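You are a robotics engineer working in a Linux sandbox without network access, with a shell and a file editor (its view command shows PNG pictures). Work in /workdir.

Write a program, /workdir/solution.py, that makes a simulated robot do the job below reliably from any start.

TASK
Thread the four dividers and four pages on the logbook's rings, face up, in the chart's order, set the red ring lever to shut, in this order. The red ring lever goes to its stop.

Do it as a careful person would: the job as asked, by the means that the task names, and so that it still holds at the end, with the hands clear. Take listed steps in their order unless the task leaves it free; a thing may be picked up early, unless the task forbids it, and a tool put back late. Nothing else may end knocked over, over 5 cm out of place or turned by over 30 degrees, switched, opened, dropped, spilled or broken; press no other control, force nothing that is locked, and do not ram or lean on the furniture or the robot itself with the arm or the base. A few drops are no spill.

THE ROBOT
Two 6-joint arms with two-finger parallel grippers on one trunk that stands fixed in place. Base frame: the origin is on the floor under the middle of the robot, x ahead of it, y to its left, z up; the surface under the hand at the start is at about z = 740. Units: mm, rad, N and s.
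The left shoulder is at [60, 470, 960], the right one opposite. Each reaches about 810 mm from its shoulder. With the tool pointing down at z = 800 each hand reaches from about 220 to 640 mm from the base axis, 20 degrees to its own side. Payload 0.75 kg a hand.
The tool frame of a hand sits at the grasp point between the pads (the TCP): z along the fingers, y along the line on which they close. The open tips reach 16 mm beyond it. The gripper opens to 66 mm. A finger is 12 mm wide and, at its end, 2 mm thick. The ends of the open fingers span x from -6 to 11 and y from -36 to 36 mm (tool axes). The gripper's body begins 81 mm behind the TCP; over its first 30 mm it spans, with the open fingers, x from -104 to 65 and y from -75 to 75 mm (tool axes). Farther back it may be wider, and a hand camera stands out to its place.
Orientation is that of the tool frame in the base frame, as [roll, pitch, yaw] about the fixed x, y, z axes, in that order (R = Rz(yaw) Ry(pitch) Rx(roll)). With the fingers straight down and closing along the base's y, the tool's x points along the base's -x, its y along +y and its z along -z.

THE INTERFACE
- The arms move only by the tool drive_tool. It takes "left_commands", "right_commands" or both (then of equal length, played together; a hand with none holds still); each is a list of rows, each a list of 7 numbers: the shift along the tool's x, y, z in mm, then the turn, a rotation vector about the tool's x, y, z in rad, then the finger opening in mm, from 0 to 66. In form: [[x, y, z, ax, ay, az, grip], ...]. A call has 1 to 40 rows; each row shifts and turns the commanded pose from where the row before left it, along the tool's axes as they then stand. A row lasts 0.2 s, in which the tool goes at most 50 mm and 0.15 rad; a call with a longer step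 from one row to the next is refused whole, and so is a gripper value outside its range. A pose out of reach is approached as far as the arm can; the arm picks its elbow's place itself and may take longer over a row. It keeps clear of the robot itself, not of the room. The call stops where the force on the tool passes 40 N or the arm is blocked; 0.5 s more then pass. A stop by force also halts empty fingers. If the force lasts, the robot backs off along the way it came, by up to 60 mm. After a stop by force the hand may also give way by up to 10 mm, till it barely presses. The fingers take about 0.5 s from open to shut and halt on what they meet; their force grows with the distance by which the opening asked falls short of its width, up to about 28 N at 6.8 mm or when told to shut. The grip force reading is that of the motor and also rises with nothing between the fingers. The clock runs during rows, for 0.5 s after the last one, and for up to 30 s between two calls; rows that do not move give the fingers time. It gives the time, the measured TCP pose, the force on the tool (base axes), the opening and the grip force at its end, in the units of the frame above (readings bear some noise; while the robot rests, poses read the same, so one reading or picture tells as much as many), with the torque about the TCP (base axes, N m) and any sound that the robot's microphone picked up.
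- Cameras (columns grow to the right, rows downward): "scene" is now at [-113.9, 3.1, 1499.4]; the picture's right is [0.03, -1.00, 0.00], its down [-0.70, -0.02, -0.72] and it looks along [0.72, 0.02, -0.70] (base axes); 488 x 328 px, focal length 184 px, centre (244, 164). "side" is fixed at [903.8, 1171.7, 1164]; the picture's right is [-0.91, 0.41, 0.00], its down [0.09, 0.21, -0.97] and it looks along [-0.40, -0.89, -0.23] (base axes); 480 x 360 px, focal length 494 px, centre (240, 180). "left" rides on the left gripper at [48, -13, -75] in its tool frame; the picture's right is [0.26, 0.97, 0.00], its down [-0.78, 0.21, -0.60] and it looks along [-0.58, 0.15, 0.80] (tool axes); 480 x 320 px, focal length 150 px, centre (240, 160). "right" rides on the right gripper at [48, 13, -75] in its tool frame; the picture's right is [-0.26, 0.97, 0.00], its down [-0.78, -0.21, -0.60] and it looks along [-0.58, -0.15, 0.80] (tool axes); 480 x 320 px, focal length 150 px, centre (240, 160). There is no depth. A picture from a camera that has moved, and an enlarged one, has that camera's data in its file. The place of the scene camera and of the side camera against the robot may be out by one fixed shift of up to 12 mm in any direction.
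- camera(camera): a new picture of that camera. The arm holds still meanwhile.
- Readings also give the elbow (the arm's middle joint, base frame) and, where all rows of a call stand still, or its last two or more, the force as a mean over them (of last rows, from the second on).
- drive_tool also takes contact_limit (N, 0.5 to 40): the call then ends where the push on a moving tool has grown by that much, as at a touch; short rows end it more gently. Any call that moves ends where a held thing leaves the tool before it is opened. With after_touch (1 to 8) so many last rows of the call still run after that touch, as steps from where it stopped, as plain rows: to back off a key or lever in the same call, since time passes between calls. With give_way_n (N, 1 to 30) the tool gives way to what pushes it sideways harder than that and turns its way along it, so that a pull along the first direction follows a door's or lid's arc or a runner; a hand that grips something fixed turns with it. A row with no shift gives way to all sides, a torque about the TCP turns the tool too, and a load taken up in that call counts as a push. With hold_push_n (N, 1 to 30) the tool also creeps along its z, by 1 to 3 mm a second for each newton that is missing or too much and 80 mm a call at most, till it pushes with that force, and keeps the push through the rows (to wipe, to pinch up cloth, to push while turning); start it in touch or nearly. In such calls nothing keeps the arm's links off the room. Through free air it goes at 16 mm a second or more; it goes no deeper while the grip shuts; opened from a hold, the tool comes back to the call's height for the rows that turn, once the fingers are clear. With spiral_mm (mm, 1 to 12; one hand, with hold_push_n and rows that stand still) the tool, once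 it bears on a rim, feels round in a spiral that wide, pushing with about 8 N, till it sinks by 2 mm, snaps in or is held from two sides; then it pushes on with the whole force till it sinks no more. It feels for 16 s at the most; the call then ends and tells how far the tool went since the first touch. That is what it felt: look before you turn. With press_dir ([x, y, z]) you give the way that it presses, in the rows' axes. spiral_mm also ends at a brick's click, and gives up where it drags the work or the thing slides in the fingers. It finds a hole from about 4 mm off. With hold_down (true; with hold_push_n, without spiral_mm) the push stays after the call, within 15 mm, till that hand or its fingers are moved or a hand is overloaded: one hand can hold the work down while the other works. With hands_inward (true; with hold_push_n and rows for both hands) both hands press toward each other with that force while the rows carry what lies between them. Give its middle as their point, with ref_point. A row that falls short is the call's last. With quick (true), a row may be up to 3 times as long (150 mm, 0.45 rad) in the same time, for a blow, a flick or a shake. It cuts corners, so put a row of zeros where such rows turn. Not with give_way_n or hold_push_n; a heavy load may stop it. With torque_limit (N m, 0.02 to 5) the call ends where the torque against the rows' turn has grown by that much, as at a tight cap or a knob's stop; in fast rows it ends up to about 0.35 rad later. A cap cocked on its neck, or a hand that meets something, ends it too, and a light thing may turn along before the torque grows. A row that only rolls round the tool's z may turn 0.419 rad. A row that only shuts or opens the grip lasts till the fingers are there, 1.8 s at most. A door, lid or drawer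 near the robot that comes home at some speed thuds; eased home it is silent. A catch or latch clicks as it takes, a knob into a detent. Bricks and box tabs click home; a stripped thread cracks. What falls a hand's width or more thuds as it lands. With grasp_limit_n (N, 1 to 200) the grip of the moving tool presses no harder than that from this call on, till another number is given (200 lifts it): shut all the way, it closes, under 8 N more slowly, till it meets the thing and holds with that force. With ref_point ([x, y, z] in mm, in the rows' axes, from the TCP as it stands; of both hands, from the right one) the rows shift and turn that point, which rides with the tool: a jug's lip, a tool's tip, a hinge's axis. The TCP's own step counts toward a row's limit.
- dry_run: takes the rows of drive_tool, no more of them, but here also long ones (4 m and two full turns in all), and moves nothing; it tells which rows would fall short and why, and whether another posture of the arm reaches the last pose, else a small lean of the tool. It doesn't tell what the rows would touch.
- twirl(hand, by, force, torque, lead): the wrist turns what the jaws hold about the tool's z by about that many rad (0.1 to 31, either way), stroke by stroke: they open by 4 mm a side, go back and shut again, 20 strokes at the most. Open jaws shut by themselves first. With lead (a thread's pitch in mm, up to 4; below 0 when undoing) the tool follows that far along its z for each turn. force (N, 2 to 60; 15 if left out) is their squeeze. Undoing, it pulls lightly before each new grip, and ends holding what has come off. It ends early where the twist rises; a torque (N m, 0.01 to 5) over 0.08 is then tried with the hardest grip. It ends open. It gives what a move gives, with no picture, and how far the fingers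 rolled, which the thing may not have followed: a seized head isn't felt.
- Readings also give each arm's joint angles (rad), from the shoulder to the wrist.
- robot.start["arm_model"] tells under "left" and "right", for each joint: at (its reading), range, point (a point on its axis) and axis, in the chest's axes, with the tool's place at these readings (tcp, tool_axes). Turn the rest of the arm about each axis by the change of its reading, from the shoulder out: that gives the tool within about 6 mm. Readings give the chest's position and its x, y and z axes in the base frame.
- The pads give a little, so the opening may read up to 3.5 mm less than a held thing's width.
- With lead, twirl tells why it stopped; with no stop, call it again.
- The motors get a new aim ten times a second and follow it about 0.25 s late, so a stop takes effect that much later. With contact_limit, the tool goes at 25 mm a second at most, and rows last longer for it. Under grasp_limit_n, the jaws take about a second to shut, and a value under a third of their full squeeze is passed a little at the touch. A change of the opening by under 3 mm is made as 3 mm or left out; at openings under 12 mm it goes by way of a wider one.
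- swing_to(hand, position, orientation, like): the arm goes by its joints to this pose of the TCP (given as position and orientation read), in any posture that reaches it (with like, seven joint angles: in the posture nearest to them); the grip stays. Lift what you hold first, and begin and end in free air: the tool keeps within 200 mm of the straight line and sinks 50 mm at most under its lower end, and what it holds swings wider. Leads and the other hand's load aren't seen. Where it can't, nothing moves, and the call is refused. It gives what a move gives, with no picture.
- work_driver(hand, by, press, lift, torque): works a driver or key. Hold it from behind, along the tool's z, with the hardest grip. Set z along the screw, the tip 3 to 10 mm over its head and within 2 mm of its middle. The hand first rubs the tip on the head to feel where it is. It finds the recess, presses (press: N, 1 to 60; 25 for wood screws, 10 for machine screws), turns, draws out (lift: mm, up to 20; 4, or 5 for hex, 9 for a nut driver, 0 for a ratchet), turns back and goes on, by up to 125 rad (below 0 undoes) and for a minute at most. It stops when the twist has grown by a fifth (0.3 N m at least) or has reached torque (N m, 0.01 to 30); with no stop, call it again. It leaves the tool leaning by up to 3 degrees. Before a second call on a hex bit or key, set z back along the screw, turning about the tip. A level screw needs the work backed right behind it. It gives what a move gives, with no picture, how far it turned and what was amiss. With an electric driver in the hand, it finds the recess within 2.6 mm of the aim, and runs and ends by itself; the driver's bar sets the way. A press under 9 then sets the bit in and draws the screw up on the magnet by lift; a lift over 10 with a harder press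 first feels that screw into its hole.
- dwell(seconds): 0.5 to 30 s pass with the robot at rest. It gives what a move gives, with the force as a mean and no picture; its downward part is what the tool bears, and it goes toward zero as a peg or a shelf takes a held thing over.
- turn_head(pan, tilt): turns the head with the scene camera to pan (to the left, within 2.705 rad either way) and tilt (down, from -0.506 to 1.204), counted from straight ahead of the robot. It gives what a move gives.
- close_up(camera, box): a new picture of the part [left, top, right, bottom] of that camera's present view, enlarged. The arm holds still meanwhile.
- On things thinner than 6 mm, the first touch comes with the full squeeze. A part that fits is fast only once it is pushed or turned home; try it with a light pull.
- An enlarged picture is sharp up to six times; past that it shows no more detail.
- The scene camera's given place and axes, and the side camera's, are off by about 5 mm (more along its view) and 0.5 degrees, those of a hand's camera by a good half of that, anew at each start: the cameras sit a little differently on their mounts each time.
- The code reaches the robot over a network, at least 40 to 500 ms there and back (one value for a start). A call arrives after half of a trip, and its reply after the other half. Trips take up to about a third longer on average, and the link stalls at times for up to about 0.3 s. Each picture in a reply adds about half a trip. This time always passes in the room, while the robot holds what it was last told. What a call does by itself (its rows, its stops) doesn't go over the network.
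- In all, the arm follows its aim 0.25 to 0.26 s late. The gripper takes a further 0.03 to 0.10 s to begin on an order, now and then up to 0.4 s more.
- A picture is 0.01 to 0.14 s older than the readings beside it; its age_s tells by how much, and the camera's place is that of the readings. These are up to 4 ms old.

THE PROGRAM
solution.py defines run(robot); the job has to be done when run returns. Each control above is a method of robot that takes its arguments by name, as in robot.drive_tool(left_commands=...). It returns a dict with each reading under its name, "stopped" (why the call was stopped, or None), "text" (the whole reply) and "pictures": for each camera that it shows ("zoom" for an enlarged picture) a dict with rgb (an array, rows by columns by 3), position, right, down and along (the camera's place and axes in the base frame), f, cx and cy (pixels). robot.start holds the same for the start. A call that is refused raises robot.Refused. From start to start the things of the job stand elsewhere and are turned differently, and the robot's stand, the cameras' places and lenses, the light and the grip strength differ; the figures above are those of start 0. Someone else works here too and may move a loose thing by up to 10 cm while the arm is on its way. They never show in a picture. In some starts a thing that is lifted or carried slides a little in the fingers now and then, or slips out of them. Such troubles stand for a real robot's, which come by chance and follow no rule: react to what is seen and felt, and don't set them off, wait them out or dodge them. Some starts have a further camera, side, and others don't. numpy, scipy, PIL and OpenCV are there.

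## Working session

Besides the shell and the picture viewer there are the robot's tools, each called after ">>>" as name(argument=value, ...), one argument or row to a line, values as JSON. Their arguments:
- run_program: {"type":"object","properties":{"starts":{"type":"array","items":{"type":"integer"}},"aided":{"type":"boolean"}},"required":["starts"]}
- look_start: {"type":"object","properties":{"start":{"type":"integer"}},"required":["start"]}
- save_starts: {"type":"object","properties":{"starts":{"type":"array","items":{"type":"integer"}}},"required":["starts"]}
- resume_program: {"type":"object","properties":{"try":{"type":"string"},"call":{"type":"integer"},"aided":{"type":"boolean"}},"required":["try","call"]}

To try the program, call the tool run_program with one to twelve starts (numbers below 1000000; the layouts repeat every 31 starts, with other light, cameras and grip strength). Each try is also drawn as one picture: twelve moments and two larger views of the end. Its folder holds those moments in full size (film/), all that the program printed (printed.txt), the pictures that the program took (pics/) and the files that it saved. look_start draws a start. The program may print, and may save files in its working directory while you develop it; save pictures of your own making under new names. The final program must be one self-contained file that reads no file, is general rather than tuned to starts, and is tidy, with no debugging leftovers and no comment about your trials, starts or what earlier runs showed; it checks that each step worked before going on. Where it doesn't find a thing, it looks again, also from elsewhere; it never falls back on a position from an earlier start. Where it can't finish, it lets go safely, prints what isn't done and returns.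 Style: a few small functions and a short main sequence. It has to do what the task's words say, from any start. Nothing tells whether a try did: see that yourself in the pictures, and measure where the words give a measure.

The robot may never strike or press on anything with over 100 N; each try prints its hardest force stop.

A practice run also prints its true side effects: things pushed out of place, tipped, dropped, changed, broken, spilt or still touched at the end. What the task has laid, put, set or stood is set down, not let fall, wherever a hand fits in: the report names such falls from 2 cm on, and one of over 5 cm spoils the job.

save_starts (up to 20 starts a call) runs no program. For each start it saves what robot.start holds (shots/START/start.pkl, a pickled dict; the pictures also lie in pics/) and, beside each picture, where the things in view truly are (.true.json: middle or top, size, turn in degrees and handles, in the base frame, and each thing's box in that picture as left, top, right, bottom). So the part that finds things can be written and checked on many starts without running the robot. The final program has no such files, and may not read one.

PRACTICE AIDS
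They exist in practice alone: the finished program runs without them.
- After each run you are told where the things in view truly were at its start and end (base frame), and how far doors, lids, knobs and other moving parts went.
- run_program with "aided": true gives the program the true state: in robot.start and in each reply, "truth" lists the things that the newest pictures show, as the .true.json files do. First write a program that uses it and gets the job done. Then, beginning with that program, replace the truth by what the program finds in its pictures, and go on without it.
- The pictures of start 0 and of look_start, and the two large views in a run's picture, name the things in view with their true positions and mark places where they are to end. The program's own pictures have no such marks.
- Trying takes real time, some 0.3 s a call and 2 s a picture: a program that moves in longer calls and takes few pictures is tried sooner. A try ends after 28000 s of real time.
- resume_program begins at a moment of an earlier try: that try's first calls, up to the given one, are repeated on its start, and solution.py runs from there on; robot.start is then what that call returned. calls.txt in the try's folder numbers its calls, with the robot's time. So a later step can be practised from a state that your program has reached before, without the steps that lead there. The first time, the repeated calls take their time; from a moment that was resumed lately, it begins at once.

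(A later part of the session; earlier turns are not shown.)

>>> run_program(
  starts=[26,21,10,20,29,24,17,19,12,13,6,18],
  aided=true,
)

```text
start 26: the program ran to its end; ended at 51 s after 44 calls; force stops 0; side effects: none; picture: runs/069_start26/film.png
truly, at the start (base frame, mm): blue divider middle [554.0, 263.0, 786.0], turned -91.0 degrees; shut down page middle [380.0, -254.0, 762.0], its own corners [[295.0, -204.0, 761.0], [294.0, -312.0, 762.0], [465.0, -312.0, 762.0], [465.0, -204.0, 762.0]], 100% lying open; green divider middle [555.0, -408.0, 786.0], turned -85.0 degrees; cameras page middle [380.0, 436.0, 762.0], its own corners [[295.0, 486.0, 761.0], [295.0, 378.0, 761.0], [465.0, 378.0, 762.0], [465.0, 486.0, 762.0]], 100% lying open; yellow divider middle [541.0, 449.0, 786.0], turned -86.0 degrees; batteries page middle [380.0, -388.0, 762.0], its own corners [[295.0, -338.0, 761.0], [295.0, -446.0, 761.0], [465.0, -446.0, 762.0], [465.0, -338.0, 762.0]], 100% lying open; red divider middle [568.0, -250.0, 786.0], turned -90.0 degrees; start up page middle [380.0, 302.0, 762.0], its own corners [[295.0, 352.0, 761.0], [295.0, 244.0, 761.0], [465.0, 244.0, 762.0], [465.0, 352.0, 762.0]], 100% lying open; logbook binder middle [510.0, -69.0, 756.0], turned -107.0 degrees; red ring lever middle [445.0, 18.0, 751.0], turned to 45.0 degrees (shut 0.0, open 45.0); logbook ring bow middle [532.0, 5.0, 774.0], turned to 45.0 degrees (shut 0.0, open 45.0); logbook spine middle [540.0, 30.0, 741.0], turned to -0.0 degrees (shut 90.0, open 0.0); logbook front cover middle [570.0, 128.0, 741.0], turned to -0.0 degrees (shut 90.0, open 0.0)
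truly, at the end (base frame, mm): blue divider middle [554.0, 263.0, 786.0], turned -91.0 degrees; shut down page middle [380.0, -254.0, 762.0], its own corners [[295.0, -204.0, 761.0], [294.0, -312.0, 762.0], [465.0, -312.0, 762.0], [465.0, -204.0, 762.0]], 100% lying open; green divider middle [555.0, -408.0, 786.0], turned -85.0 degrees; cameras page middle [380.0, 436.0, 762.0], its own corners [[295.0, 486.0, 761.0], [295.0, 378.0, 761.0], [465.0, 378.0, 762.0], [465.0, 486.0, 762.0]], 100% lying open; yellow divider middle [541.0, 449.0, 786.0], turned -86.0 degrees; batteries page middle [380.0, -388.0, 762.0], its own corners [[295.0, -338.0, 761.0], [295.0, -446.0, 761.0], [465.0, -446.0, 762.0], [465.0, -338.0, 762.0]], 100% lying open; red divider middle [568.0, -250.0, 786.0], turned -90.0 degrees; start up page middle [380.0, 302.0, 762.0], its own corners [[295.0, 352.0, 761.0], [295.0, 244.0, 761.0], [465.0, 244.0, 762.0], [465.0, 352.0, 762.0]], 100% lying open; logbook binder middle [510.0, -69.0, 756.0], turned -107.0 degrees; red ring lever middle [445.0, 18.0, 751.0], turned to 45.0 degrees (shut 0.0, open 45.0)
truly, parts that move: red ring lever turns from 0 (shut) to 45 (open) degrees: 45 at the start, 45 to 45 on the way, 45 at the end; logbook ring bow turns from 0 (shut) to 45 (open) degrees: 45 at the start, 45 to 45 on the way, 45 at the end; logbook spine turns from 90 (shut) to 0 (open) degrees: -0 at the start, -0 to -0 on the way, -0 at the end; logbook front cover turns from 90 (shut) to 0 (open) degrees: -0 at the start, -0 to -0 on the way, -0 at the end
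A step was broken off, because the binder is out of the left hand's reach
A step was broken off, because the binder is out of the left hand's reach
44 TROUBLE a step failed again and again achieve

start 21: the program ran to its end; ended at 103 s after 69 calls; force stops 0; side effects: none; picture: runs/069_start21/film.png
truly, at the start (base frame, mm): blue divider middle [558.0, 231.0, 786.0], turned -86.0 degrees; shut down page middle [380.0, -304.0, 762.0], its own corners [[294.0, -254.0, 761.0], [294.0, -362.0, 762.0], [465.0, -362.0, 762.0], [465.0, -254.0, 762.0]], 100% lying open; green divider middle [555.0, -461.0, 786.0], turned -85.0 degrees; cameras page middle [380.0, 386.0, 762.0], its own corners [[295.0, 436.0, 761.0], [295.0, 328.0, 761.0], [466.0, 328.0, 762.0], [466.0, 436.0, 762.0]], 100% lying open; yellow divider middle [545.0, 391.0, 786.0], turned -95.0 degrees; batteries page middle [380.0, -438.0, 762.0], its own corners [[294.0, -388.0, 761.0], [294.0, -496.0, 761.0], [465.0, -496.0, 762.0], [465.0, -388.0, 762.0]], 100% lying open; red divider middle [568.0, -300.0, 786.0], turned -90.0 degrees; start up page middle [380.0, 252.0, 762.0], its own corners [[295.0, 302.0, 761.0], [295.0, 194.0, 761.0], [466.0, 194.0, 762.0], [466.0, 302.0, 762.0]], 100% lying open; logbook binder middle [426.0, -118.0, 756.0], turned -81.0 degrees; red ring lever middle [330.0, -69.0, 751.0], turned to 45.0 degrees (shut 0.0, open 45.0); logbook ring bow middle [413.0, -42.0, 774.0], turned to 45.0 degrees (shut 0.0, open 45.0); logbook front cover middle [393.0, 85.0, 741.0], turned to -0.0 degrees (shut 90.0, open 0.0); logbook spine middle [409.0, -16.0, 741.0], turned to -0.0 degrees (shut 90.0, open 0.0)
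truly, at the end (base frame, mm): blue divider middle [558.0, 231.0, 786.0], turned -86.0 degrees; shut down page middle [380.0, -304.0, 762.0], its own corners [[294.0, -254.0, 761.0], [294.0, -362.0, 762.0], [465.0, -362.0, 762.0], [465.0, -254.0, 762.0]], 100% lying open; green divider middle [555.0, -461.0, 786.0], turned -85.0 degrees; cameras page middle [380.0, 386.0, 762.0], its own corners [[295.0, 436.0, 761.0], [295.0, 328.0, 761.0], [466.0, 328.0, 762.0], [466.0, 436.0, 762.0]], 100% lying open; yellow divider middle [545.0, 391.0, 786.0], turned -95.0 degrees; batteries page middle [380.0, -438.0, 762.0], its own corners [[294.0, -388.0, 761.0], [294.0, -496.0, 761.0], [465.0, -496.0, 762.0], [465.0, -388.0, 762.0]], 100% lying open; red divider middle [568.0, -300.0, 786.0], turned -90.0 degrees; start up page middle [380.0, 252.0, 762.0], its own corners [[295.0, 302.0, 761.0], [295.0, 194.0, 761.0], [466.0, 194.0, 762.0], [466.0, 302.0, 762.0]], 100% lying open; logbook binder middle [426.0, -114.0, 756.0], turned -80.0 degrees; red ring lever middle [338.0, -64.0, 761.0], turned to -0.0 degrees (shut 0.0, open 45.0)
truly, parts that move: red ring lever turns from 0 (shut) to 45 (open) degrees: 45 at the start, -0 to 45 on the way, -0 at the end; logbook ring bow turns from 0 (shut) to 45 (open) degrees: 45 at the start, -0 to 45 on the way, -0 at the end; logbook front cover turns from 90 (shut) to 0 (open) degrees: -0 at the start, -0 to -0 on the way, -0 at the end; logbook spine turns from 90 (shut) to 0 (open) degrees: -0 at the start, -0 to -0 on the way, -0 at the end

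start 10: the program ran to its end; ended at 85 s after 71 calls; force stops 0; side effects: none; picture: runs/069_start10/film.png
truly, at the start (base frame, mm): blue divider middle [548.0, 171.0, 786.0], turned -85.0 degrees; shut down page middle [380.0, -354.0, 762.0], its own corners [[295.0, -304.0, 761.0], [294.0, -412.0, 762.0], [465.0, -412.0, 762.0], [465.0, -304.0, 762.0]], 100% lying open; green divider middle [545.0, -516.0, 786.0], turned -88.0 degrees; cameras page middle [380.0, 336.0, 762.0], its own corners [[295.0, 386.0, 761.0], [295.0, 278.0, 761.0], [465.0, 278.0, 762.0], [465.0, 386.0, 762.0]], 100% lying open; yellow divider middle [560.0, 341.0, 786.0], turned -96.0 degrees; batteries page middle [380.0, -488.0, 762.0], its own corners [[295.0, -438.0, 761.0], [295.0, -546.0, 761.0], [465.0, -546.0, 762.0], [465.0, -438.0, 762.0]], 100% lying open; red divider middle [568.0, -350.0, 786.0], turned -90.0 degrees; start up page middle [380.0, 202.0, 762.0], its own corners [[295.0, 252.0, 761.0], [295.0, 144.0, 761.0], [465.0, 144.0, 762.0], [465.0, 252.0, 762.0]], 100% lying open; logbook binder middle [418.0, -182.0, 756.0], turned -91.0 degrees; red ring lever middle [333.0, -116.0, 751.0], turned to 45.0 degrees (shut 0.0, open 45.0); logbook front cover middle [423.0, 23.0, 741.0], turned to -0.0 degrees (shut 90.0, open 0.0); logbook ring bow middle [420.0, -105.0, 774.0], turned to 45.0 degrees (shut 0.0, open 45.0); logbook spine middle [421.0, -79.0, 741.0], turned to -0.0 degrees (shut 90.0, open 0.0)
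truly, at the end (base frame, mm): blue divider middle [548.0, 171.0, 786.0], turned -85.0 degrees; shut down page middle [380.0, -354.0, 762.0], its own corners [[295.0, -304.0, 761.0], [294.0, -412.0, 762.0], [465.0, -412.0, 762.0], [465.0, -304.0, 762.0]], 100% lying open; green divider middle [545.0, -516.0, 786.0], turned -88.0 degrees; cameras page middle [380.0, 336.0, 762.0], its own corners [[295.0, 386.0, 761.0], [295.0, 278.0, 761.0], [465.0, 278.0, 762.0], [465.0, 386.0, 762.0]], 100% lying open; yellow divider middle [560.0, 341.0, 786.0], turned -96.0 degrees; batteries page middle [380.0, -488.0, 762.0], its own corners [[295.0, -438.0, 761.0], [295.0, -546.0, 761.0], [465.0, -546.0, 762.0], [465.0, -438.0, 762.0]], 100% lying open; red divider middle [568.0, -350.0, 786.0], turned -90.0 degrees; start up page middle [380.0, 202.0, 762.0], its own corners [[295.0, 252.0, 761.0], [295.0, 144.0, 761.0], [465.0, 144.0, 762.0], [465.0, 252.0, 762.0]], 100% lying open; logbook binder middle [414.0, -170.0, 756.0], turned -89.0 degrees; red ring lever middle [335.0, -106.0, 761.0], turned to -0.0 degrees (shut 0.0, open 45.0); logbook ring bow middle [414.0, -116.0, 775.0], turned to -0.0 degrees (shut 0.0, open 45.0)
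truly, parts that move: red ring lever turns from 0 (shut) to 45 (open) degrees: 45 at the start, -0 to 45 on the way, -0 at the end; logbook front cover turns from 90 (shut) to 0 (open) degrees: -0 at the start, -0 to -0 on the way, -0 at the end; logbook ring bow turns from 0 (shut) to 45 (open) degrees: 45 at the start, -0 to 45 on the way, -0 at the end; logbook spine turns from 90 (shut) to 0 (open) degrees: -0 at the start, -0 to -0 on the way, -0 at the end

start 20: the program ran to its end; ended at 151 s after 109 calls; force stops 0; side effects: none; picture: runs/069_start20/film.png
truly, at the start (base frame, mm): blue divider middle [572.0, 173.0, 786.0], turned -90.0 degrees; shut down page middle [380.0, -354.0, 762.0], its own corners [[294.0, -304.0, 761.0], [294.0, -412.0, 762.0], [465.0, -412.0, 762.0], [465.0, -304.0, 762.0]], 100% lying open; green divider middle [546.0, -517.0, 786.0], turned -97.0 degrees; cameras page middle [380.0, 336.0, 762.0], its own corners [[295.0, 386.0, 761.0], [295.0, 278.0, 761.0], [466.0, 278.0, 762.0], [466.0, 386.0, 762.0]], 100% lying open; yellow divider middle [549.0, 345.0, 786.0], turned -96.0 degrees; batteries page middle [380.0, -488.0, 762.0], its own corners [[294.0, -438.0, 761.0], [294.0, -546.0, 761.0], [465.0, -546.0, 762.0], [465.0, -438.0, 762.0]], 100% lying open; red divider middle [568.0, -350.0, 786.0], turned -90.0 degrees; start up page middle [380.0, 202.0, 762.0], its own corners [[295.0, 252.0, 761.0], [295.0, 144.0, 761.0], [466.0, 144.0, 762.0], [466.0, 252.0, 762.0]], 100% lying open; logbook binder middle [439.0, -184.0, 756.0], turned -94.0 degrees; red ring lever middle [357.0, -114.0, 751.0], turned to 45.0 degrees (shut 0.0, open 45.0); logbook front cover middle [455.0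, 20.0, 741.0], turned to -0.0 degrees (shut 90.0, open 0.0); logbook ring bow middle [445.0, -108.0, 774.0], turned to 45.0 degrees (shut 0.0, open 45.0); logbook spine middle [447.0, -82.0, 741.0], turned to -0.0 degrees (shut 90.0, open 0.0)
truly, at the end (base frame, mm): blue divider middle [572.0, 173.0, 786.0], turned -90.0 degrees; shut down page middle [380.0, -354.0, 762.0], its own corners [[294.0, -304.0, 761.0], [294.0, -412.0, 762.0], [465.0, -412.0, 762.0], [465.0, -304.0, 762.0]], 100% lying open; green divider middle [546.0, -517.0, 786.0], turned -97.0 degrees; cameras page middle [380.0, 336.0, 762.0], its own corners [[295.0, 386.0, 761.0], [295.0, 278.0, 761.0], [466.0, 278.0, 762.0], [466.0, 386.0, 762.0]], 100% lying open; yellow divider middle [549.0, 345.0, 786.0], turned -96.0 degrees; batteries page middle [380.0, -488.0, 762.0], its own corners [[294.0, -438.0, 761.0], [294.0, -546.0, 761.0], [465.0, -546.0, 762.0], [465.0, -438.0, 762.0]], 100% lying open; red divider middle [568.0, -350.0, 786.0], turned -90.0 degrees; start up page middle [380.0, 202.0, 762.0], its own corners [[295.0, 252.0, 761.0], [295.0, 144.0, 761.0], [466.0, 144.0, 762.0], [466.0, 252.0, 762.0]], 100% lying open; logbook binder middle [437.0, -170.0, 756.0], turned -93.0 degrees; red ring lever middle [354.0, -101.0, 751.0], turned to 45.0 degrees (shut 0.0, open 45.0)
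truly, parts that move: red ring lever turns from 0 (shut) to 45 (open) degrees: 45 at the start, 45 to 45 on the way, 45 at the end; logbook front cover turns from 90 (shut) to 0 (open) degrees: -0 at the start, -0 to -0 on the way, -0 at the end; logbook ring bow turns from 0 (shut) to 45 (open) degrees: 45 at the start, 45 to 45 on the way, 45 at the end; logbook spine turns from 90 (shut) to 0 (open) degrees: -0 at the start, -0 to -0 on the way, -0 at the end
109 TROUBLE a step failed again and again achieve

start 29: the program ran to its end; ended at 92 s after 68 calls; force stops 0; side effects: none; picture: runs/069_start29/film.png
truly, at the start (base frame, mm): blue divider middle [546.0, 164.0, 786.0], turned -91.0 degrees; shut down page middle [380.0, -354.0, 762.0], its own corners [[295.0, -304.0, 761.0], [294.0, -412.0, 762.0], [465.0, -412.0, 762.0], [465.0, -304.0, 762.0]], 100% lying open; green divider middle [562.0, -509.0, 786.0], turned -85.0 degrees; cameras page middle [380.0, 336.0, 762.0], its own corners [[295.0, 386.0, 761.0], [295.0, 278.0, 761.0], [465.0, 278.0, 762.0], [465.0, 386.0, 762.0]], 100% lying open; yellow divider middle [566.0, 341.0, 786.0], turned -93.0 degrees; batteries page middle [380.0, -488.0, 762.0], its own corners [[295.0, -438.0, 761.0], [295.0, -546.0, 761.0], [465.0, -546.0, 762.0], [465.0, -438.0, 762.0]], 100% lying open; red divider middle [568.0, -350.0, 786.0], turned -90.0 degrees; start up page middle [380.0, 202.0, 762.0], its own corners [[295.0, 252.0, 761.0], [295.0, 144.0, 761.0], [465.0, 144.0, 762.0], [465.0, 252.0, 762.0]], 100% lying open; logbook binder middle [426.0, -180.0, 756.0], turned -93.0 degrees; red ring lever middle [342.0, -111.0, 751.0], turned to 45.0 degrees (shut 0.0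, open 45.0); logbook ring bow middle [430.0, -103.0, 774.0], turned to 45.0 degrees (shut 0.0, open 45.0); logbook front cover middle [436.0, 25.0, 741.0], turned to -0.0 degrees (shut 90.0, open 0.0); logbook spine middle [431.0, -77.0, 741.0], turned to -0.0 degrees (shut 90.0, open 0.0)
truly, at the end (base frame, mm): blue divider middle [546.0, 164.0, 786.0], turned -91.0 degrees; shut down page middle [380.0, -354.0, 762.0], its own corners [[295.0, -304.0, 761.0], [294.0, -412.0, 762.0], [465.0, -412.0, 762.0], [465.0, -304.0, 762.0]], 100% lying open; green divider middle [562.0, -509.0, 786.0], turned -85.0 degrees; cameras page middle [380.0, 336.0, 762.0], its own corners [[295.0, 386.0, 761.0], [295.0, 278.0, 761.0], [465.0, 278.0, 762.0], [465.0, 386.0, 762.0]], 100% lying open; yellow divider middle [566.0, 341.0, 786.0], turned -93.0 degrees; batteries page middle [380.0, -488.0, 762.0], its own corners [[295.0, -438.0, 761.0], [295.0, -546.0, 761.0], [465.0, -546.0, 762.0], [465.0, -438.0, 762.0]], 100% lying open; red divider middle [568.0, -350.0, 786.0], turned -90.0 degrees; start up page middle [380.0, 202.0, 762.0], its own corners [[295.0, 252.0, 761.0], [295.0, 144.0, 761.0], [465.0, 144.0, 762.0], [465.0, 252.0, 762.0]], 100% lying open; logbook binder middle [426.0, -177.0, 756.0], turned -93.0 degrees; red ring lever middle [350.0, -110.0, 761.0], turned to -0.0 degrees (shut 0.0, open 45.0); logbook ring bow middle [428.0, -124.0, 775.0], turned to -0.0 degrees (shut 0.0, open 45.0)
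truly, parts that move: red ring lever turns from 0 (shut) to 45 (open) degrees: 45 at the start, -0 to 45 on the way, -0 at the end; logbook ring bow turns from 0 (shut) to 45 (open) degrees: 45 at the start, -0 to 45 on the way, -0 at the end; logbook front cover turns from 90 (shut) to 0 (open) degrees: -0 at the start, -0 to -0 on the way, -0 at the end; logbook spine turns from 90 (shut) to 0 (open) degrees: -0 at the start, -0 to -0 on the way, -0 at the end

start 24: the program ran to its end; ended at 92 s after 70 calls; force stops 0; side effects: none; picture: runs/069_start24/film.png
truly, at the start (base frame, mm): blue divider middle [554.0, 281.0, 786.0], turned -97.0 degrees; shut down page middle [380.0, -254.0, 762.0], its own corners [[294.0, -204.0, 761.0], [294.0, -312.0, 762.0], [465.0, -312.0, 762.0], [465.0, -204.0, 762.0]], 100% lying open; green divider middle [542.0, -413.0, 786.0], turned -95.0 degrees; cameras page middle [380.0, 436.0, 762.0], its own corners [[295.0, 486.0, 761.0], [295.0, 378.0, 761.0], [466.0, 378.0, 762.0], [466.0, 486.0, 762.0]], 100% lying open; yellow divider middle [560.0, 462.0, 786.0], turned -91.0 degrees; batteries page middle [380.0, -388.0, 762.0], its own corners [[294.0, -338.0, 761.0], [294.0, -446.0, 761.0], [465.0, -446.0, 762.0], [465.0, -338.0, 762.0]], 100% lying open; red divider middle [568.0, -250.0, 786.0], turned -90.0 degrees; start up page middle [380.0, 302.0, 762.0], its own corners [[295.0, 352.0, 761.0], [295.0, 244.0, 761.0], [466.0, 244.0, 762.0], [466.0, 352.0, 762.0]], 100% lying open; logbook binder middle [450.0, -68.0, 756.0], turned -75.0 degrees; red ring lever middle [349.0, -28.0, 751.0], turned to 45.0 degrees (shut 0.0, open 45.0); logbook ring bow middle [430.0, 7.0, 774.0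], turned to 45.0 degrees (shut 0.0, open 45.0); logbook spine middle [424.0, 32.0, 741.0], turned to -0.0 degrees (shut 90.0, open 0.0); logbook front cover middle [398.0, 131.0, 741.0], turned to -0.0 degrees (shut 90.0, open 0.0)
truly, at the end (base frame, mm): blue divider middle [554.0, 281.0, 786.0], turned -97.0 degrees; shut down page middle [380.0, -254.0, 762.0], its own corners [[294.0, -204.0, 761.0], [294.0, -312.0, 762.0], [465.0, -312.0, 762.0], [465.0, -204.0, 762.0]], 100% lying open; green divider middle [542.0, -413.0, 786.0], turned -95.0 degrees; cameras page middle [380.0, 436.0, 762.0], its own corners [[295.0, 486.0, 761.0], [295.0, 378.0, 761.0], [466.0, 378.0, 762.0], [466.0, 486.0, 762.0]], 100% lying open; yellow divider middle [560.0, 462.0, 786.0], turned -91.0 degrees; batteries page middle [380.0, -388.0, 762.0], its own corners [[294.0, -338.0, 761.0], [294.0, -446.0, 761.0], [465.0, -446.0, 762.0], [465.0, -338.0, 762.0]], 100% lying open; red divider middle [568.0, -250.0, 786.0], turned -90.0 degrees; start up page middle [380.0, 302.0, 762.0], its own corners [[295.0, 352.0, 761.0], [295.0, 244.0, 761.0], [466.0, 244.0, 762.0], [466.0, 352.0, 762.0]], 100% lying open; logbook binder middle [448.0, -66.0, 756.0], turned -77.0 degrees; red ring lever middle [357.0, -22.0, 761.0], turned to -0.0 degrees (shut 0.0, open 45.0)
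truly, parts that move: red ring lever turns from 0 (shut) to 45 (open) degrees: 45 at the start, -0 to 45 on the way, -0 at the end; logbook ring bow turns from 0 (shut) to 45 (open) degrees: 45 at the start, -0 to 45 on the way, -0 at the end; logbook spine turns from 90 (shut) to 0 (open) degrees: -0 at the start, -0 to -0 on the way, -0 at the end; logbook front cover turns from 90 (shut) to 0 (open) degrees: -0 at the start, -0 to -0 on the way, -0 at the end

start 17: the program ran to its end; ended at 88 s after 69 calls; force stops 0; side effects: none; picture: runs/069_start17/film.png
truly, at the start (base frame, mm): blue divider middle [510.0, 231.0, 786.0], turned -83.0 degrees; shut down page middle [330.0, -304.0, 762.0], its own corners [[244.0, -254.0, 761.0], [244.0, -362.0, 762.0], [415.0, -362.0, 762.0], [415.0, -254.0, 762.0]], 100% lying open; green divider middle [507.0, -453.0, 786.0], turned -92.0 degrees; cameras page middle [330.0, 386.0, 762.0], its own corners [[245.0, 436.0, 761.0], [245.0, 328.0, 761.0], [416.0, 328.0, 762.0], [416.0, 436.0, 762.0]], 100% lying open; yellow divider middle [512.0, 400.0, 786.0], turned -89.0 degrees; batteries page middle [330.0, -438.0, 762.0], its own corners [[244.0, -388.0, 761.0], [244.0, -496.0, 761.0], [415.0, -496.0, 762.0], [415.0, -388.0, 762.0]], 100% lying open; red divider middle [506.0, -287.0, 786.0], turned -86.0 degrees; start up page middle [330.0, 252.0, 762.0], its own corners [[245.0, 302.0, 761.0], [245.0, 194.0, 761.0], [416.0, 194.0, 762.0], [416.0, 302.0, 762.0]], 100% lying open; logbook binder middle [440.0, -111.0, 756.0], turned -88.0 degrees; red ring lever middle [351.0, -51.0, 751.0], turned to 45.0 degrees (shut 0.0, open 45.0); logbook ring bow middle [437.0, -35.0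, 774.0], turned to 45.0 degrees (shut 0.0, open 45.0); logbook front cover middle [432.0, 94.0, 741.0], turned to -0.0 degrees (shut 90.0, open 0.0); logbook spine middle [436.0, -9.0, 741.0], turned to -0.0 degrees (shut 90.0, open 0.0)
truly, at the end (base frame, mm): blue divider middle [510.0, 231.0, 786.0], turned -83.0 degrees; shut down page middle [330.0, -304.0, 762.0], its own corners [[244.0, -254.0, 761.0], [244.0, -362.0, 762.0], [415.0, -362.0, 762.0], [415.0, -254.0, 762.0]], 100% lying open; green divider middle [507.0, -453.0, 786.0], turned -92.0 degrees; cameras page middle [330.0, 386.0, 762.0], its own corners [[245.0, 436.0, 761.0], [245.0, 328.0, 761.0], [416.0, 328.0, 762.0], [416.0, 436.0, 762.0]], 100% lying open; yellow divider middle [512.0, 400.0, 786.0], turned -89.0 degrees; batteries page middle [330.0, -438.0, 762.0], its own corners [[244.0, -388.0, 761.0], [244.0, -496.0, 761.0], [415.0, -496.0, 762.0], [415.0, -388.0, 762.0]], 100% lying open; red divider middle [506.0, -287.0, 786.0], turned -86.0 degrees; start up page middle [330.0, 252.0, 762.0], its own corners [[245.0, 302.0, 761.0], [245.0, 194.0, 761.0], [416.0, 194.0, 762.0], [416.0, 302.0, 762.0]], 100% lying open; logbook binder middle [440.0, -106.0, 756.0], turned -88.0 degrees; red ring lever middle [359.0, -45.0, 761.0], turned to -0.0 degrees (shut 0.0, open 45.0); box file middle [755.0, -550.0, 920.0], turned -90.0 degrees
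truly, parts that move: red ring lever turns from 0 (shut) to 45 (open) degrees: 45 at the start, -0 to 45 on the way, -0 at the end; logbook ring bow turns from 0 (shut) to 45 (open) degrees: 45 at the start, -0 to 45 on the way, -0 at the end; logbook front cover turns from 90 (shut) to 0 (open) degrees: -0 at the start, -0 to -0 on the way, -0 at the end; logbook spine turns from 90 (shut) to 0 (open) degrees: -0 at the start, -0 to -0 on the way, -0 at the end

start 19: the program ran to its end; ended at 92 s after 68 calls; force stops 0; side effects: none; picture: runs/069_start19/film.png
truly, at the start (base frame, mm): blue divider middle [571.0, 294.0, 786.0], turned -91.0 degrees; shut down page middle [380.0, -254.0, 762.0], its own corners [[295.0, -204.0, 761.0], [294.0, -312.0, 762.0], [465.0, -312.0, 762.0], [465.0, -204.0, 762.0]], 100% lying open; green divider middle [559.0, -406.0, 786.0], turned -81.0 degrees; cameras page middle [380.0, 436.0, 762.0], its own corners [[295.0, 486.0, 761.0], [295.0, 378.0, 761.0], [465.0, 378.0, 762.0], [465.0, 486.0, 762.0]], 100% lying open; yellow divider middle [557.0, 447.0, 786.0], turned -85.0 degrees; batteries page middle [380.0, -388.0, 762.0], its own corners [[295.0, -338.0, 761.0], [295.0, -446.0, 761.0], [465.0, -446.0, 762.0], [465.0, -338.0, 762.0]], 100% lying open; red divider middle [553.0, -248.0, 786.0], turned -89.0 degrees; start up page middle [380.0, 302.0, 762.0], its own corners [[295.0, 352.0, 761.0], [295.0, 244.0, 761.0], [465.0, 244.0, 762.0], [465.0, 352.0, 762.0]], 100% lying open; logbook binder middle [492.0, -67.0, 756.0], turned -99.0 degrees; red ring lever middle [416.0, 9.0, 751.0], turned to 45.0 degrees (shut 0.0, open 45.0); logbook ring bow middle [504.0, 9.0, 774.0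], turned to 45.0 degrees (shut 0.0, open 45.0); logbook spine middle [508.0, 35.0, 741.0], turned to -0.0 degrees (shut 90.0, open 0.0); logbook front cover middle [523.0, 136.0, 741.0], turned to -0.0 degrees (shut 90.0, open 0.0)
truly, at the end (base frame, mm): blue divider middle [571.0, 294.0, 786.0], turned -91.0 degrees; shut down page middle [380.0, -254.0, 762.0], its own corners [[295.0, -204.0, 761.0], [294.0, -312.0, 762.0], [465.0, -312.0, 762.0], [465.0, -204.0, 762.0]], 100% lying open; green divider middle [559.0, -406.0, 786.0], turned -81.0 degrees; cameras page middle [380.0, 436.0, 762.0], its own corners [[295.0, 486.0, 761.0], [295.0, 378.0, 761.0], [465.0, 378.0, 762.0], [465.0, 486.0, 762.0]], 100% lying open; yellow divider middle [557.0, 447.0, 786.0], turned -85.0 degrees; batteries page middle [380.0, -388.0, 762.0], its own corners [[295.0, -338.0, 761.0], [295.0, -446.0, 761.0], [465.0, -446.0, 762.0], [465.0, -338.0, 762.0]], 100% lying open; red divider middle [553.0, -248.0, 786.0], turned -89.0 degrees; start up page middle [380.0, 302.0, 762.0], its own corners [[295.0, 352.0, 761.0], [295.0, 244.0, 761.0], [465.0, 244.0, 762.0], [465.0, 352.0, 762.0]], 100% lying open; logbook binder middle [493.0, -67.0, 756.0], turned -99.0 degrees; red ring lever middle [425.0, 8.0, 761.0], turned to -0.0 degrees (shut 0.0, open 45.0)
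truly, parts that move: red ring lever turns from 0 (shut) to 45 (open) degrees: 45 at the start, -0 to 45 on the way, -0 at the end; logbook ring bow turns from 0 (shut) to 45 (open) degrees: 45 at the start, -0 to 45 on the way, -0 at the end; logbook spine turns from 90 (shut) to 0 (open) degrees: -0 at the start, -0 to -0 on the way, -0 at the end; logbook front cover turns from 90 (shut) to 0 (open) degrees: -0 at the start, -0 to -0 on the way, -0 at the end

start 12: the program ran to its end; ended at 112 s after 67 calls; force stops 0; side effects: none; picture: runs/069_start12/film.png
truly, at the start (base frame, mm): blue divider middle [568.0, 290.0, 786.0], turned -90.0 degrees; shut down page middle [380.0, -254.0, 762.0], its own corners [[294.0, -204.0, 761.0], [294.0, -312.0, 762.0], [465.0, -312.0, 762.0], [465.0, -204.0, 762.0]], 100% lying open; green divider middle [549.0, -404.0, 786.0], turned -92.0 degrees; cameras page middle [380.0, 436.0, 762.0], its own corners [[295.0, 486.0, 761.0], [295.0, 378.0, 761.0], [466.0, 378.0, 762.0], [466.0, 486.0, 762.0]], 100% lying open; yellow divider middle [550.0, 443.0, 786.0], turned -97.0 degrees; batteries page middle [380.0, -388.0, 762.0], its own corners [[294.0, -338.0, 761.0], [294.0, -446.0, 761.0], [465.0, -446.0, 762.0], [465.0, -338.0, 762.0]], 100% lying open; red divider middle [568.0, -250.0, 786.0], turned -90.0 degrees; start up page middle [380.0, 302.0, 762.0], its own corners [[295.0, 352.0, 761.0], [295.0, 244.0, 761.0], [466.0, 244.0, 762.0], [466.0, 352.0, 762.0]], 100% lying open; logbook binder middle [517.0, -75.0, 756.0], turned -90.0 degrees; red ring lever middle [430.0, -10.0, 751.0], turned to 45.0 degrees (shut 0.0, open 45.0); logbook front cover middle [517.0, 131.0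, 741.0], turned to -0.0 degrees (shut 90.0, open 0.0); logbook ring bow middle [517.0, 2.0, 774.0], turned to 45.0 degrees (shut 0.0, open 45.0); logbook spine middle [517.0, 28.0, 741.0], turned to -0.0 degrees (shut 90.0, open 0.0)
truly, at the end (base frame, mm): blue divider middle [568.0, 290.0, 786.0], turned -90.0 degrees; shut down page middle [380.0, -254.0, 762.0], its own corners [[294.0, -204.0, 761.0], [294.0, -312.0, 762.0], [465.0, -312.0, 762.0], [465.0, -204.0, 762.0]], 100% lying open; green divider middle [549.0, -404.0, 786.0], turned -92.0 degrees; cameras page middle [380.0, 436.0, 762.0], its own corners [[295.0, 486.0, 761.0], [295.0, 378.0, 761.0], [466.0, 378.0, 762.0], [466.0, 486.0, 762.0]], 100% lying open; yellow divider middle [550.0, 443.0, 786.0], turned -97.0 degrees; batteries page middle [380.0, -388.0, 762.0], its own corners [[294.0, -338.0, 761.0], [294.0, -446.0, 761.0], [465.0, -446.0, 762.0], [465.0, -338.0, 762.0]], 100% lying open; red divider middle [568.0, -250.0, 786.0], turned -90.0 degrees; start up page middle [380.0, 302.0, 762.0], its own corners [[295.0, 352.0, 761.0], [295.0, 244.0, 761.0], [466.0, 244.0, 762.0], [466.0, 352.0, 762.0]], 100% lying open; logbook binder middle [516.0, -68.0, 756.0], turned -89.0 degrees; red ring lever middle [436.0, -5.0, 761.0], turned to -0.0 degrees (shut 0.0, open 45.0)
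truly, parts that move: red ring lever turns from 0 (shut) to 45 (open) degrees: 45 at the start, -0 to 45 on the way, -0 at the end; logbook front cover turns from 90 (shut) to 0 (open) degrees: -0 at the start, -0 to -0 on the way, -0 at the end; logbook ring bow turns from 0 (shut) to 45 (open) degrees: 45 at the start, -0 to 45 on the way, -0 at the end; logbook spine turns from 90 (shut) to 0 (open) degrees: -0 at the start, -0 to -0 on the way, -0 at the end

start 13: the program ran to its end; ended at 90 s after 67 calls; force stops 0; side effects: none; picture: runs/069_start13/film.png
truly, at the start (base frame, mm): blue divider middle [568.0, 240.0, 786.0], turned -90.0 degrees; shut down page middle [380.0, -304.0, 762.0], its own corners [[294.0, -254.0, 761.0], [294.0, -362.0, 762.0], [465.0, -362.0, 762.0], [465.0, -254.0, 762.0]], 100% lying open; green divider middle [557.0, -461.0, 786.0], turned -86.0 degrees; cameras page middle [380.0, 386.0, 762.0], its own corners [[295.0, 436.0, 761.0], [295.0, 328.0, 761.0], [466.0, 328.0, 762.0], [466.0, 436.0, 762.0]], 100% lying open; yellow divider middle [549.0, 395.0, 786.0], turned -82.0 degrees; batteries page middle [380.0, -438.0, 762.0], its own corners [[294.0, -388.0, 761.0], [294.0, -496.0, 761.0], [465.0, -496.0, 762.0], [465.0, -388.0, 762.0]], 100% lying open; red divider middle [568.0, -300.0, 786.0], turned -90.0 degrees; start up page middle [380.0, 252.0, 762.0], its own corners [[295.0, 302.0, 761.0], [295.0, 194.0, 761.0], [466.0, 194.0, 762.0], [466.0, 302.0, 762.0]], 100% lying open; logbook binder middle [485.0, -135.0, 756.0], turned -89.0 degrees; red ring lever middle [397.0, -73.0, 751.0], turned to 45.0 degrees (shut 0.0, open 45.0); logbook front cover middle [480.0, 71.0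, 741.0], turned to -0.0 degrees (shut 90.0, open 0.0); logbook ring bow middle [483.0, -58.0, 774.0], turned to 45.0 degrees (shut 0.0, open 45.0); logbook spine middle [482.0, -32.0, 741.0], turned to -0.0 degrees (shut 90.0, open 0.0)
truly, at the end (base frame, mm): blue divider middle [568.0, 240.0, 786.0], turned -90.0 degrees; shut down page middle [380.0, -304.0, 762.0], its own corners [[294.0, -254.0, 761.0], [294.0, -362.0, 762.0], [465.0, -362.0, 762.0], [465.0, -254.0, 762.0]], 100% lying open; green divider middle [557.0, -461.0, 786.0], turned -86.0 degrees; cameras page middle [380.0, 386.0, 762.0], its own corners [[295.0, 436.0, 761.0], [295.0, 328.0, 761.0], [466.0, 328.0, 762.0], [466.0, 436.0, 762.0]], 100% lying open; yellow divider middle [549.0, 395.0, 786.0], turned -82.0 degrees; batteries page middle [380.0, -438.0, 762.0], its own corners [[294.0, -388.0, 761.0], [294.0, -496.0, 761.0], [465.0, -496.0, 762.0], [465.0, -388.0, 762.0]], 100% lying open; red divider middle [568.0, -300.0, 786.0], turned -90.0 degrees; start up page middle [380.0, 252.0, 762.0], its own corners [[295.0, 302.0, 761.0], [295.0, 194.0, 761.0], [466.0, 194.0, 762.0], [466.0, 302.0, 762.0]], 100% lying open; logbook binder middle [483.0, -129.0, 756.0], turned -88.0 degrees; red ring lever middle [402.0, -68.0, 761.0], turned to -0.0 degrees (shut 0.0, open 45.0)
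truly, parts that move: red ring lever turns from 0 (shut) to 45 (open) degrees: 45 at the start, -0 to 45 on the way, -0 at the end; logbook front cover turns from 90 (shut) to 0 (open) degrees: -0 at the start, -0 to -0 on the way, -0 at the end; logbook ring bow turns from 0 (shut) to 45 (open) degrees: 45 at the start, -0 to 45 on the way, -0 at the end; logbook spine turns from 90 (shut) to 0 (open) degrees: -0 at the start, -0 to -0 on the way, -0 at the end

start 6: the program ran to its end; ended at 103 s after 68 calls; force stops 0; side effects: none; picture: runs/069_start6/film.png
truly, at the start (base frame, mm): blue divider middle [552.0, 281.0, 786.0], turned -85.0 degrees; shut down page middle [380.0, -254.0, 762.0], its own corners [[294.0, -204.0, 761.0], [294.0, -312.0, 762.0], [465.0, -312.0, 762.0], [465.0, -204.0, 762.0]], 100% lying open; green divider middle [561.0, -409.0, 786.0], turned -83.0 degrees; cameras page middle [380.0, 436.0, 762.0], its own corners [[295.0, 486.0, 761.0], [295.0, 378.0, 761.0], [466.0, 378.0, 762.0], [466.0, 486.0, 762.0]], 100% lying open; yellow divider middle [547.0, 449.0, 786.0], turned -81.0 degrees; batteries page middle [380.0, -388.0, 762.0], its own corners [[294.0, -338.0, 761.0], [294.0, -446.0, 761.0], [465.0, -446.0, 762.0], [465.0, -338.0, 762.0]], 100% lying open; red divider middle [568.0, -250.0, 786.0], turned -90.0 degrees; start up page middle [380.0, 302.0, 762.0], its own corners [[295.0, 352.0, 761.0], [295.0, 244.0, 761.0], [466.0, 244.0, 762.0], [466.0, 352.0, 762.0]], 100% lying open; logbook binder middle [437.0, -65.0, 756.0], turned -101.0 degrees; red ring lever middle [363.0, 14.0, 751.0], turned to 45.0 degrees (shut 0.0, open 45.0); logbook ring bow middle [451.0, 11.0, 774.0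], turned to 45.0 degrees (shut 0.0, open 45.0); logbook spine middle [456.0, 36.0, 741.0], turned to -0.0 degrees (shut 90.0, open 0.0); logbook front cover middle [475.0, 137.0, 741.0], turned to -0.0 degrees (shut 90.0, open 0.0)
truly, at the end (base frame, mm): blue divider middle [552.0, 281.0, 786.0], turned -85.0 degrees; shut down page middle [380.0, -254.0, 762.0], its own corners [[294.0, -204.0, 761.0], [294.0, -312.0, 762.0], [465.0, -312.0, 762.0], [465.0, -204.0, 762.0]], 100% lying open; green divider middle [561.0, -409.0, 786.0], turned -83.0 degrees; cameras page middle [380.0, 436.0, 762.0], its own corners [[295.0, 486.0, 761.0], [295.0, 378.0, 761.0], [466.0, 378.0, 762.0], [466.0, 486.0, 762.0]], 100% lying open; yellow divider middle [547.0, 449.0, 786.0], turned -81.0 degrees; batteries page middle [380.0, -388.0, 762.0], its own corners [[294.0, -338.0, 761.0], [294.0, -446.0, 761.0], [465.0, -446.0, 762.0], [465.0, -338.0, 762.0]], 100% lying open; red divider middle [568.0, -250.0, 786.0], turned -90.0 degrees; start up page middle [380.0, 302.0, 762.0], its own corners [[295.0, 352.0, 761.0], [295.0, 244.0, 761.0], [466.0, 244.0, 762.0], [466.0, 352.0, 762.0]], 100% lying open; logbook binder middle [441.0, -65.0, 756.0], turned -100.0 degrees; red ring lever middle [375.0, 12.0, 761.0], turned to -0.0 degrees (shut 0.0, open 45.0)
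truly, parts that move: red ring lever turns from 0 (shut) to 45 (open) degrees: 45 at the start, -0 to 45 on the way, -0 at the end; logbook ring bow turns from 0 (shut) to 45 (open) degrees: 45 at the start, -0 to 45 on the way, -0 at the end; logbook spine turns from 90 (shut) to 0 (open) degrees: -0 at the start, -0 to -0 on the way, -0 at the end; logbook front cover turns from 90 (shut) to 0 (open) degrees: -0 at the start, -0 to -0 on the way, -0 at the end

start 18: the program ran to its end; ended at 113 s after 68 calls; force stops 0; side effects: none; picture: runs/069_start18/film.png
truly, at the start (base frame, mm): blue divider middle [562.0, 288.0, 786.0], turned -90.0 degrees; shut down page middle [380.0, -254.0, 762.0], its own corners [[294.0, -204.0, 761.0], [294.0, -312.0, 762.0], [465.0, -312.0, 762.0], [465.0, -204.0, 762.0]], 100% lying open; green divider middle [561.0, -400.0, 786.0], turned -91.0 degrees; cameras page middle [380.0, 436.0, 762.0], its own corners [[295.0, 486.0, 761.0], [295.0, 378.0, 761.0], [466.0, 378.0, 762.0], [466.0, 486.0, 762.0]], 100% lying open; yellow divider middle [553.0, 440.0, 786.0], turned -89.0 degrees; batteries page middle [380.0, -388.0, 762.0], its own corners [[294.0, -338.0, 761.0], [294.0, -446.0, 761.0], [465.0, -446.0, 762.0], [465.0, -338.0, 762.0]], 100% lying open; red divider middle [568.0, -250.0, 786.0], turned -90.0 degrees; start up page middle [380.0, 302.0, 762.0], its own corners [[295.0, 352.0, 761.0], [295.0, 244.0, 761.0], [466.0, 244.0, 762.0], [466.0, 352.0, 762.0]], 100% lying open; logbook binder middle [503.0, -70.0, 756.0], turned -79.0 degrees; red ring lever middle [406.0, -24.0, 751.0], turned to 45.0 degrees (shut 0.0, open 45.0); logbook front cover middle [464.0, 132.0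, 741.0], turned to -0.0 degrees (shut 90.0, open 0.0); logbook ring bow middle [488.0, 6.0, 774.0], turned to 45.0 degrees (shut 0.0, open 45.0); logbook spine middle [484.0, 31.0, 741.0], turned to -0.0 degrees (shut 90.0, open 0.0)
truly, at the end (base frame, mm): blue divider middle [562.0, 288.0, 786.0], turned -90.0 degrees; shut down page middle [380.0, -254.0, 762.0], its own corners [[294.0, -204.0, 761.0], [294.0, -312.0, 762.0], [465.0, -312.0, 762.0], [465.0, -204.0, 762.0]], 100% lying open; green divider middle [561.0, -400.0, 786.0], turned -91.0 degrees; cameras page middle [380.0, 436.0, 762.0], its own corners [[295.0, 486.0, 761.0], [295.0, 378.0, 761.0], [466.0, 378.0, 762.0], [466.0, 486.0, 762.0]], 100% lying open; yellow divider middle [553.0, 440.0, 786.0], turned -89.0 degrees; batteries page middle [380.0, -388.0, 762.0], its own corners [[294.0, -338.0, 761.0], [294.0, -446.0, 761.0], [465.0, -446.0, 762.0], [465.0, -338.0, 762.0]], 100% lying open; red divider middle [568.0, -250.0, 786.0], turned -90.0 degrees; start up page middle [380.0, 302.0, 762.0], its own corners [[295.0, 352.0, 761.0], [295.0, 244.0, 761.0], [466.0, 244.0, 762.0], [466.0, 352.0, 762.0]], 100% lying open; logbook binder middle [482.0, -65.0, 756.0], turned -79.0 degrees; red ring lever middle [384.0, -19.0, 751.0], turned to 45.0 degrees (shut 0.0, open 45.0)
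truly, parts that move: red ring lever turns from 0 (shut) to 45 (open) degrees: 45 at the start, 45 to 45 on the way, 45 at the end; logbook front cover turns from 90 (shut) to 0 (open) degrees: -0 at the start, -0 to -0 on the way, -0 at the end; logbook ring bow turns from 0 (shut) to 45 (open) degrees: 45 at the start, 45 to 45 on the way, 45 at the end; logbook spine turns from 90 (shut) to 0 (open) degrees: -0 at the start, -0 to -0 on the way, -0 at the end
A step was broken off, because the binder is not where it was seen
A step was broken off, because the binder is not where it was seen
68 TROUBLE a step failed again and again achieve
```

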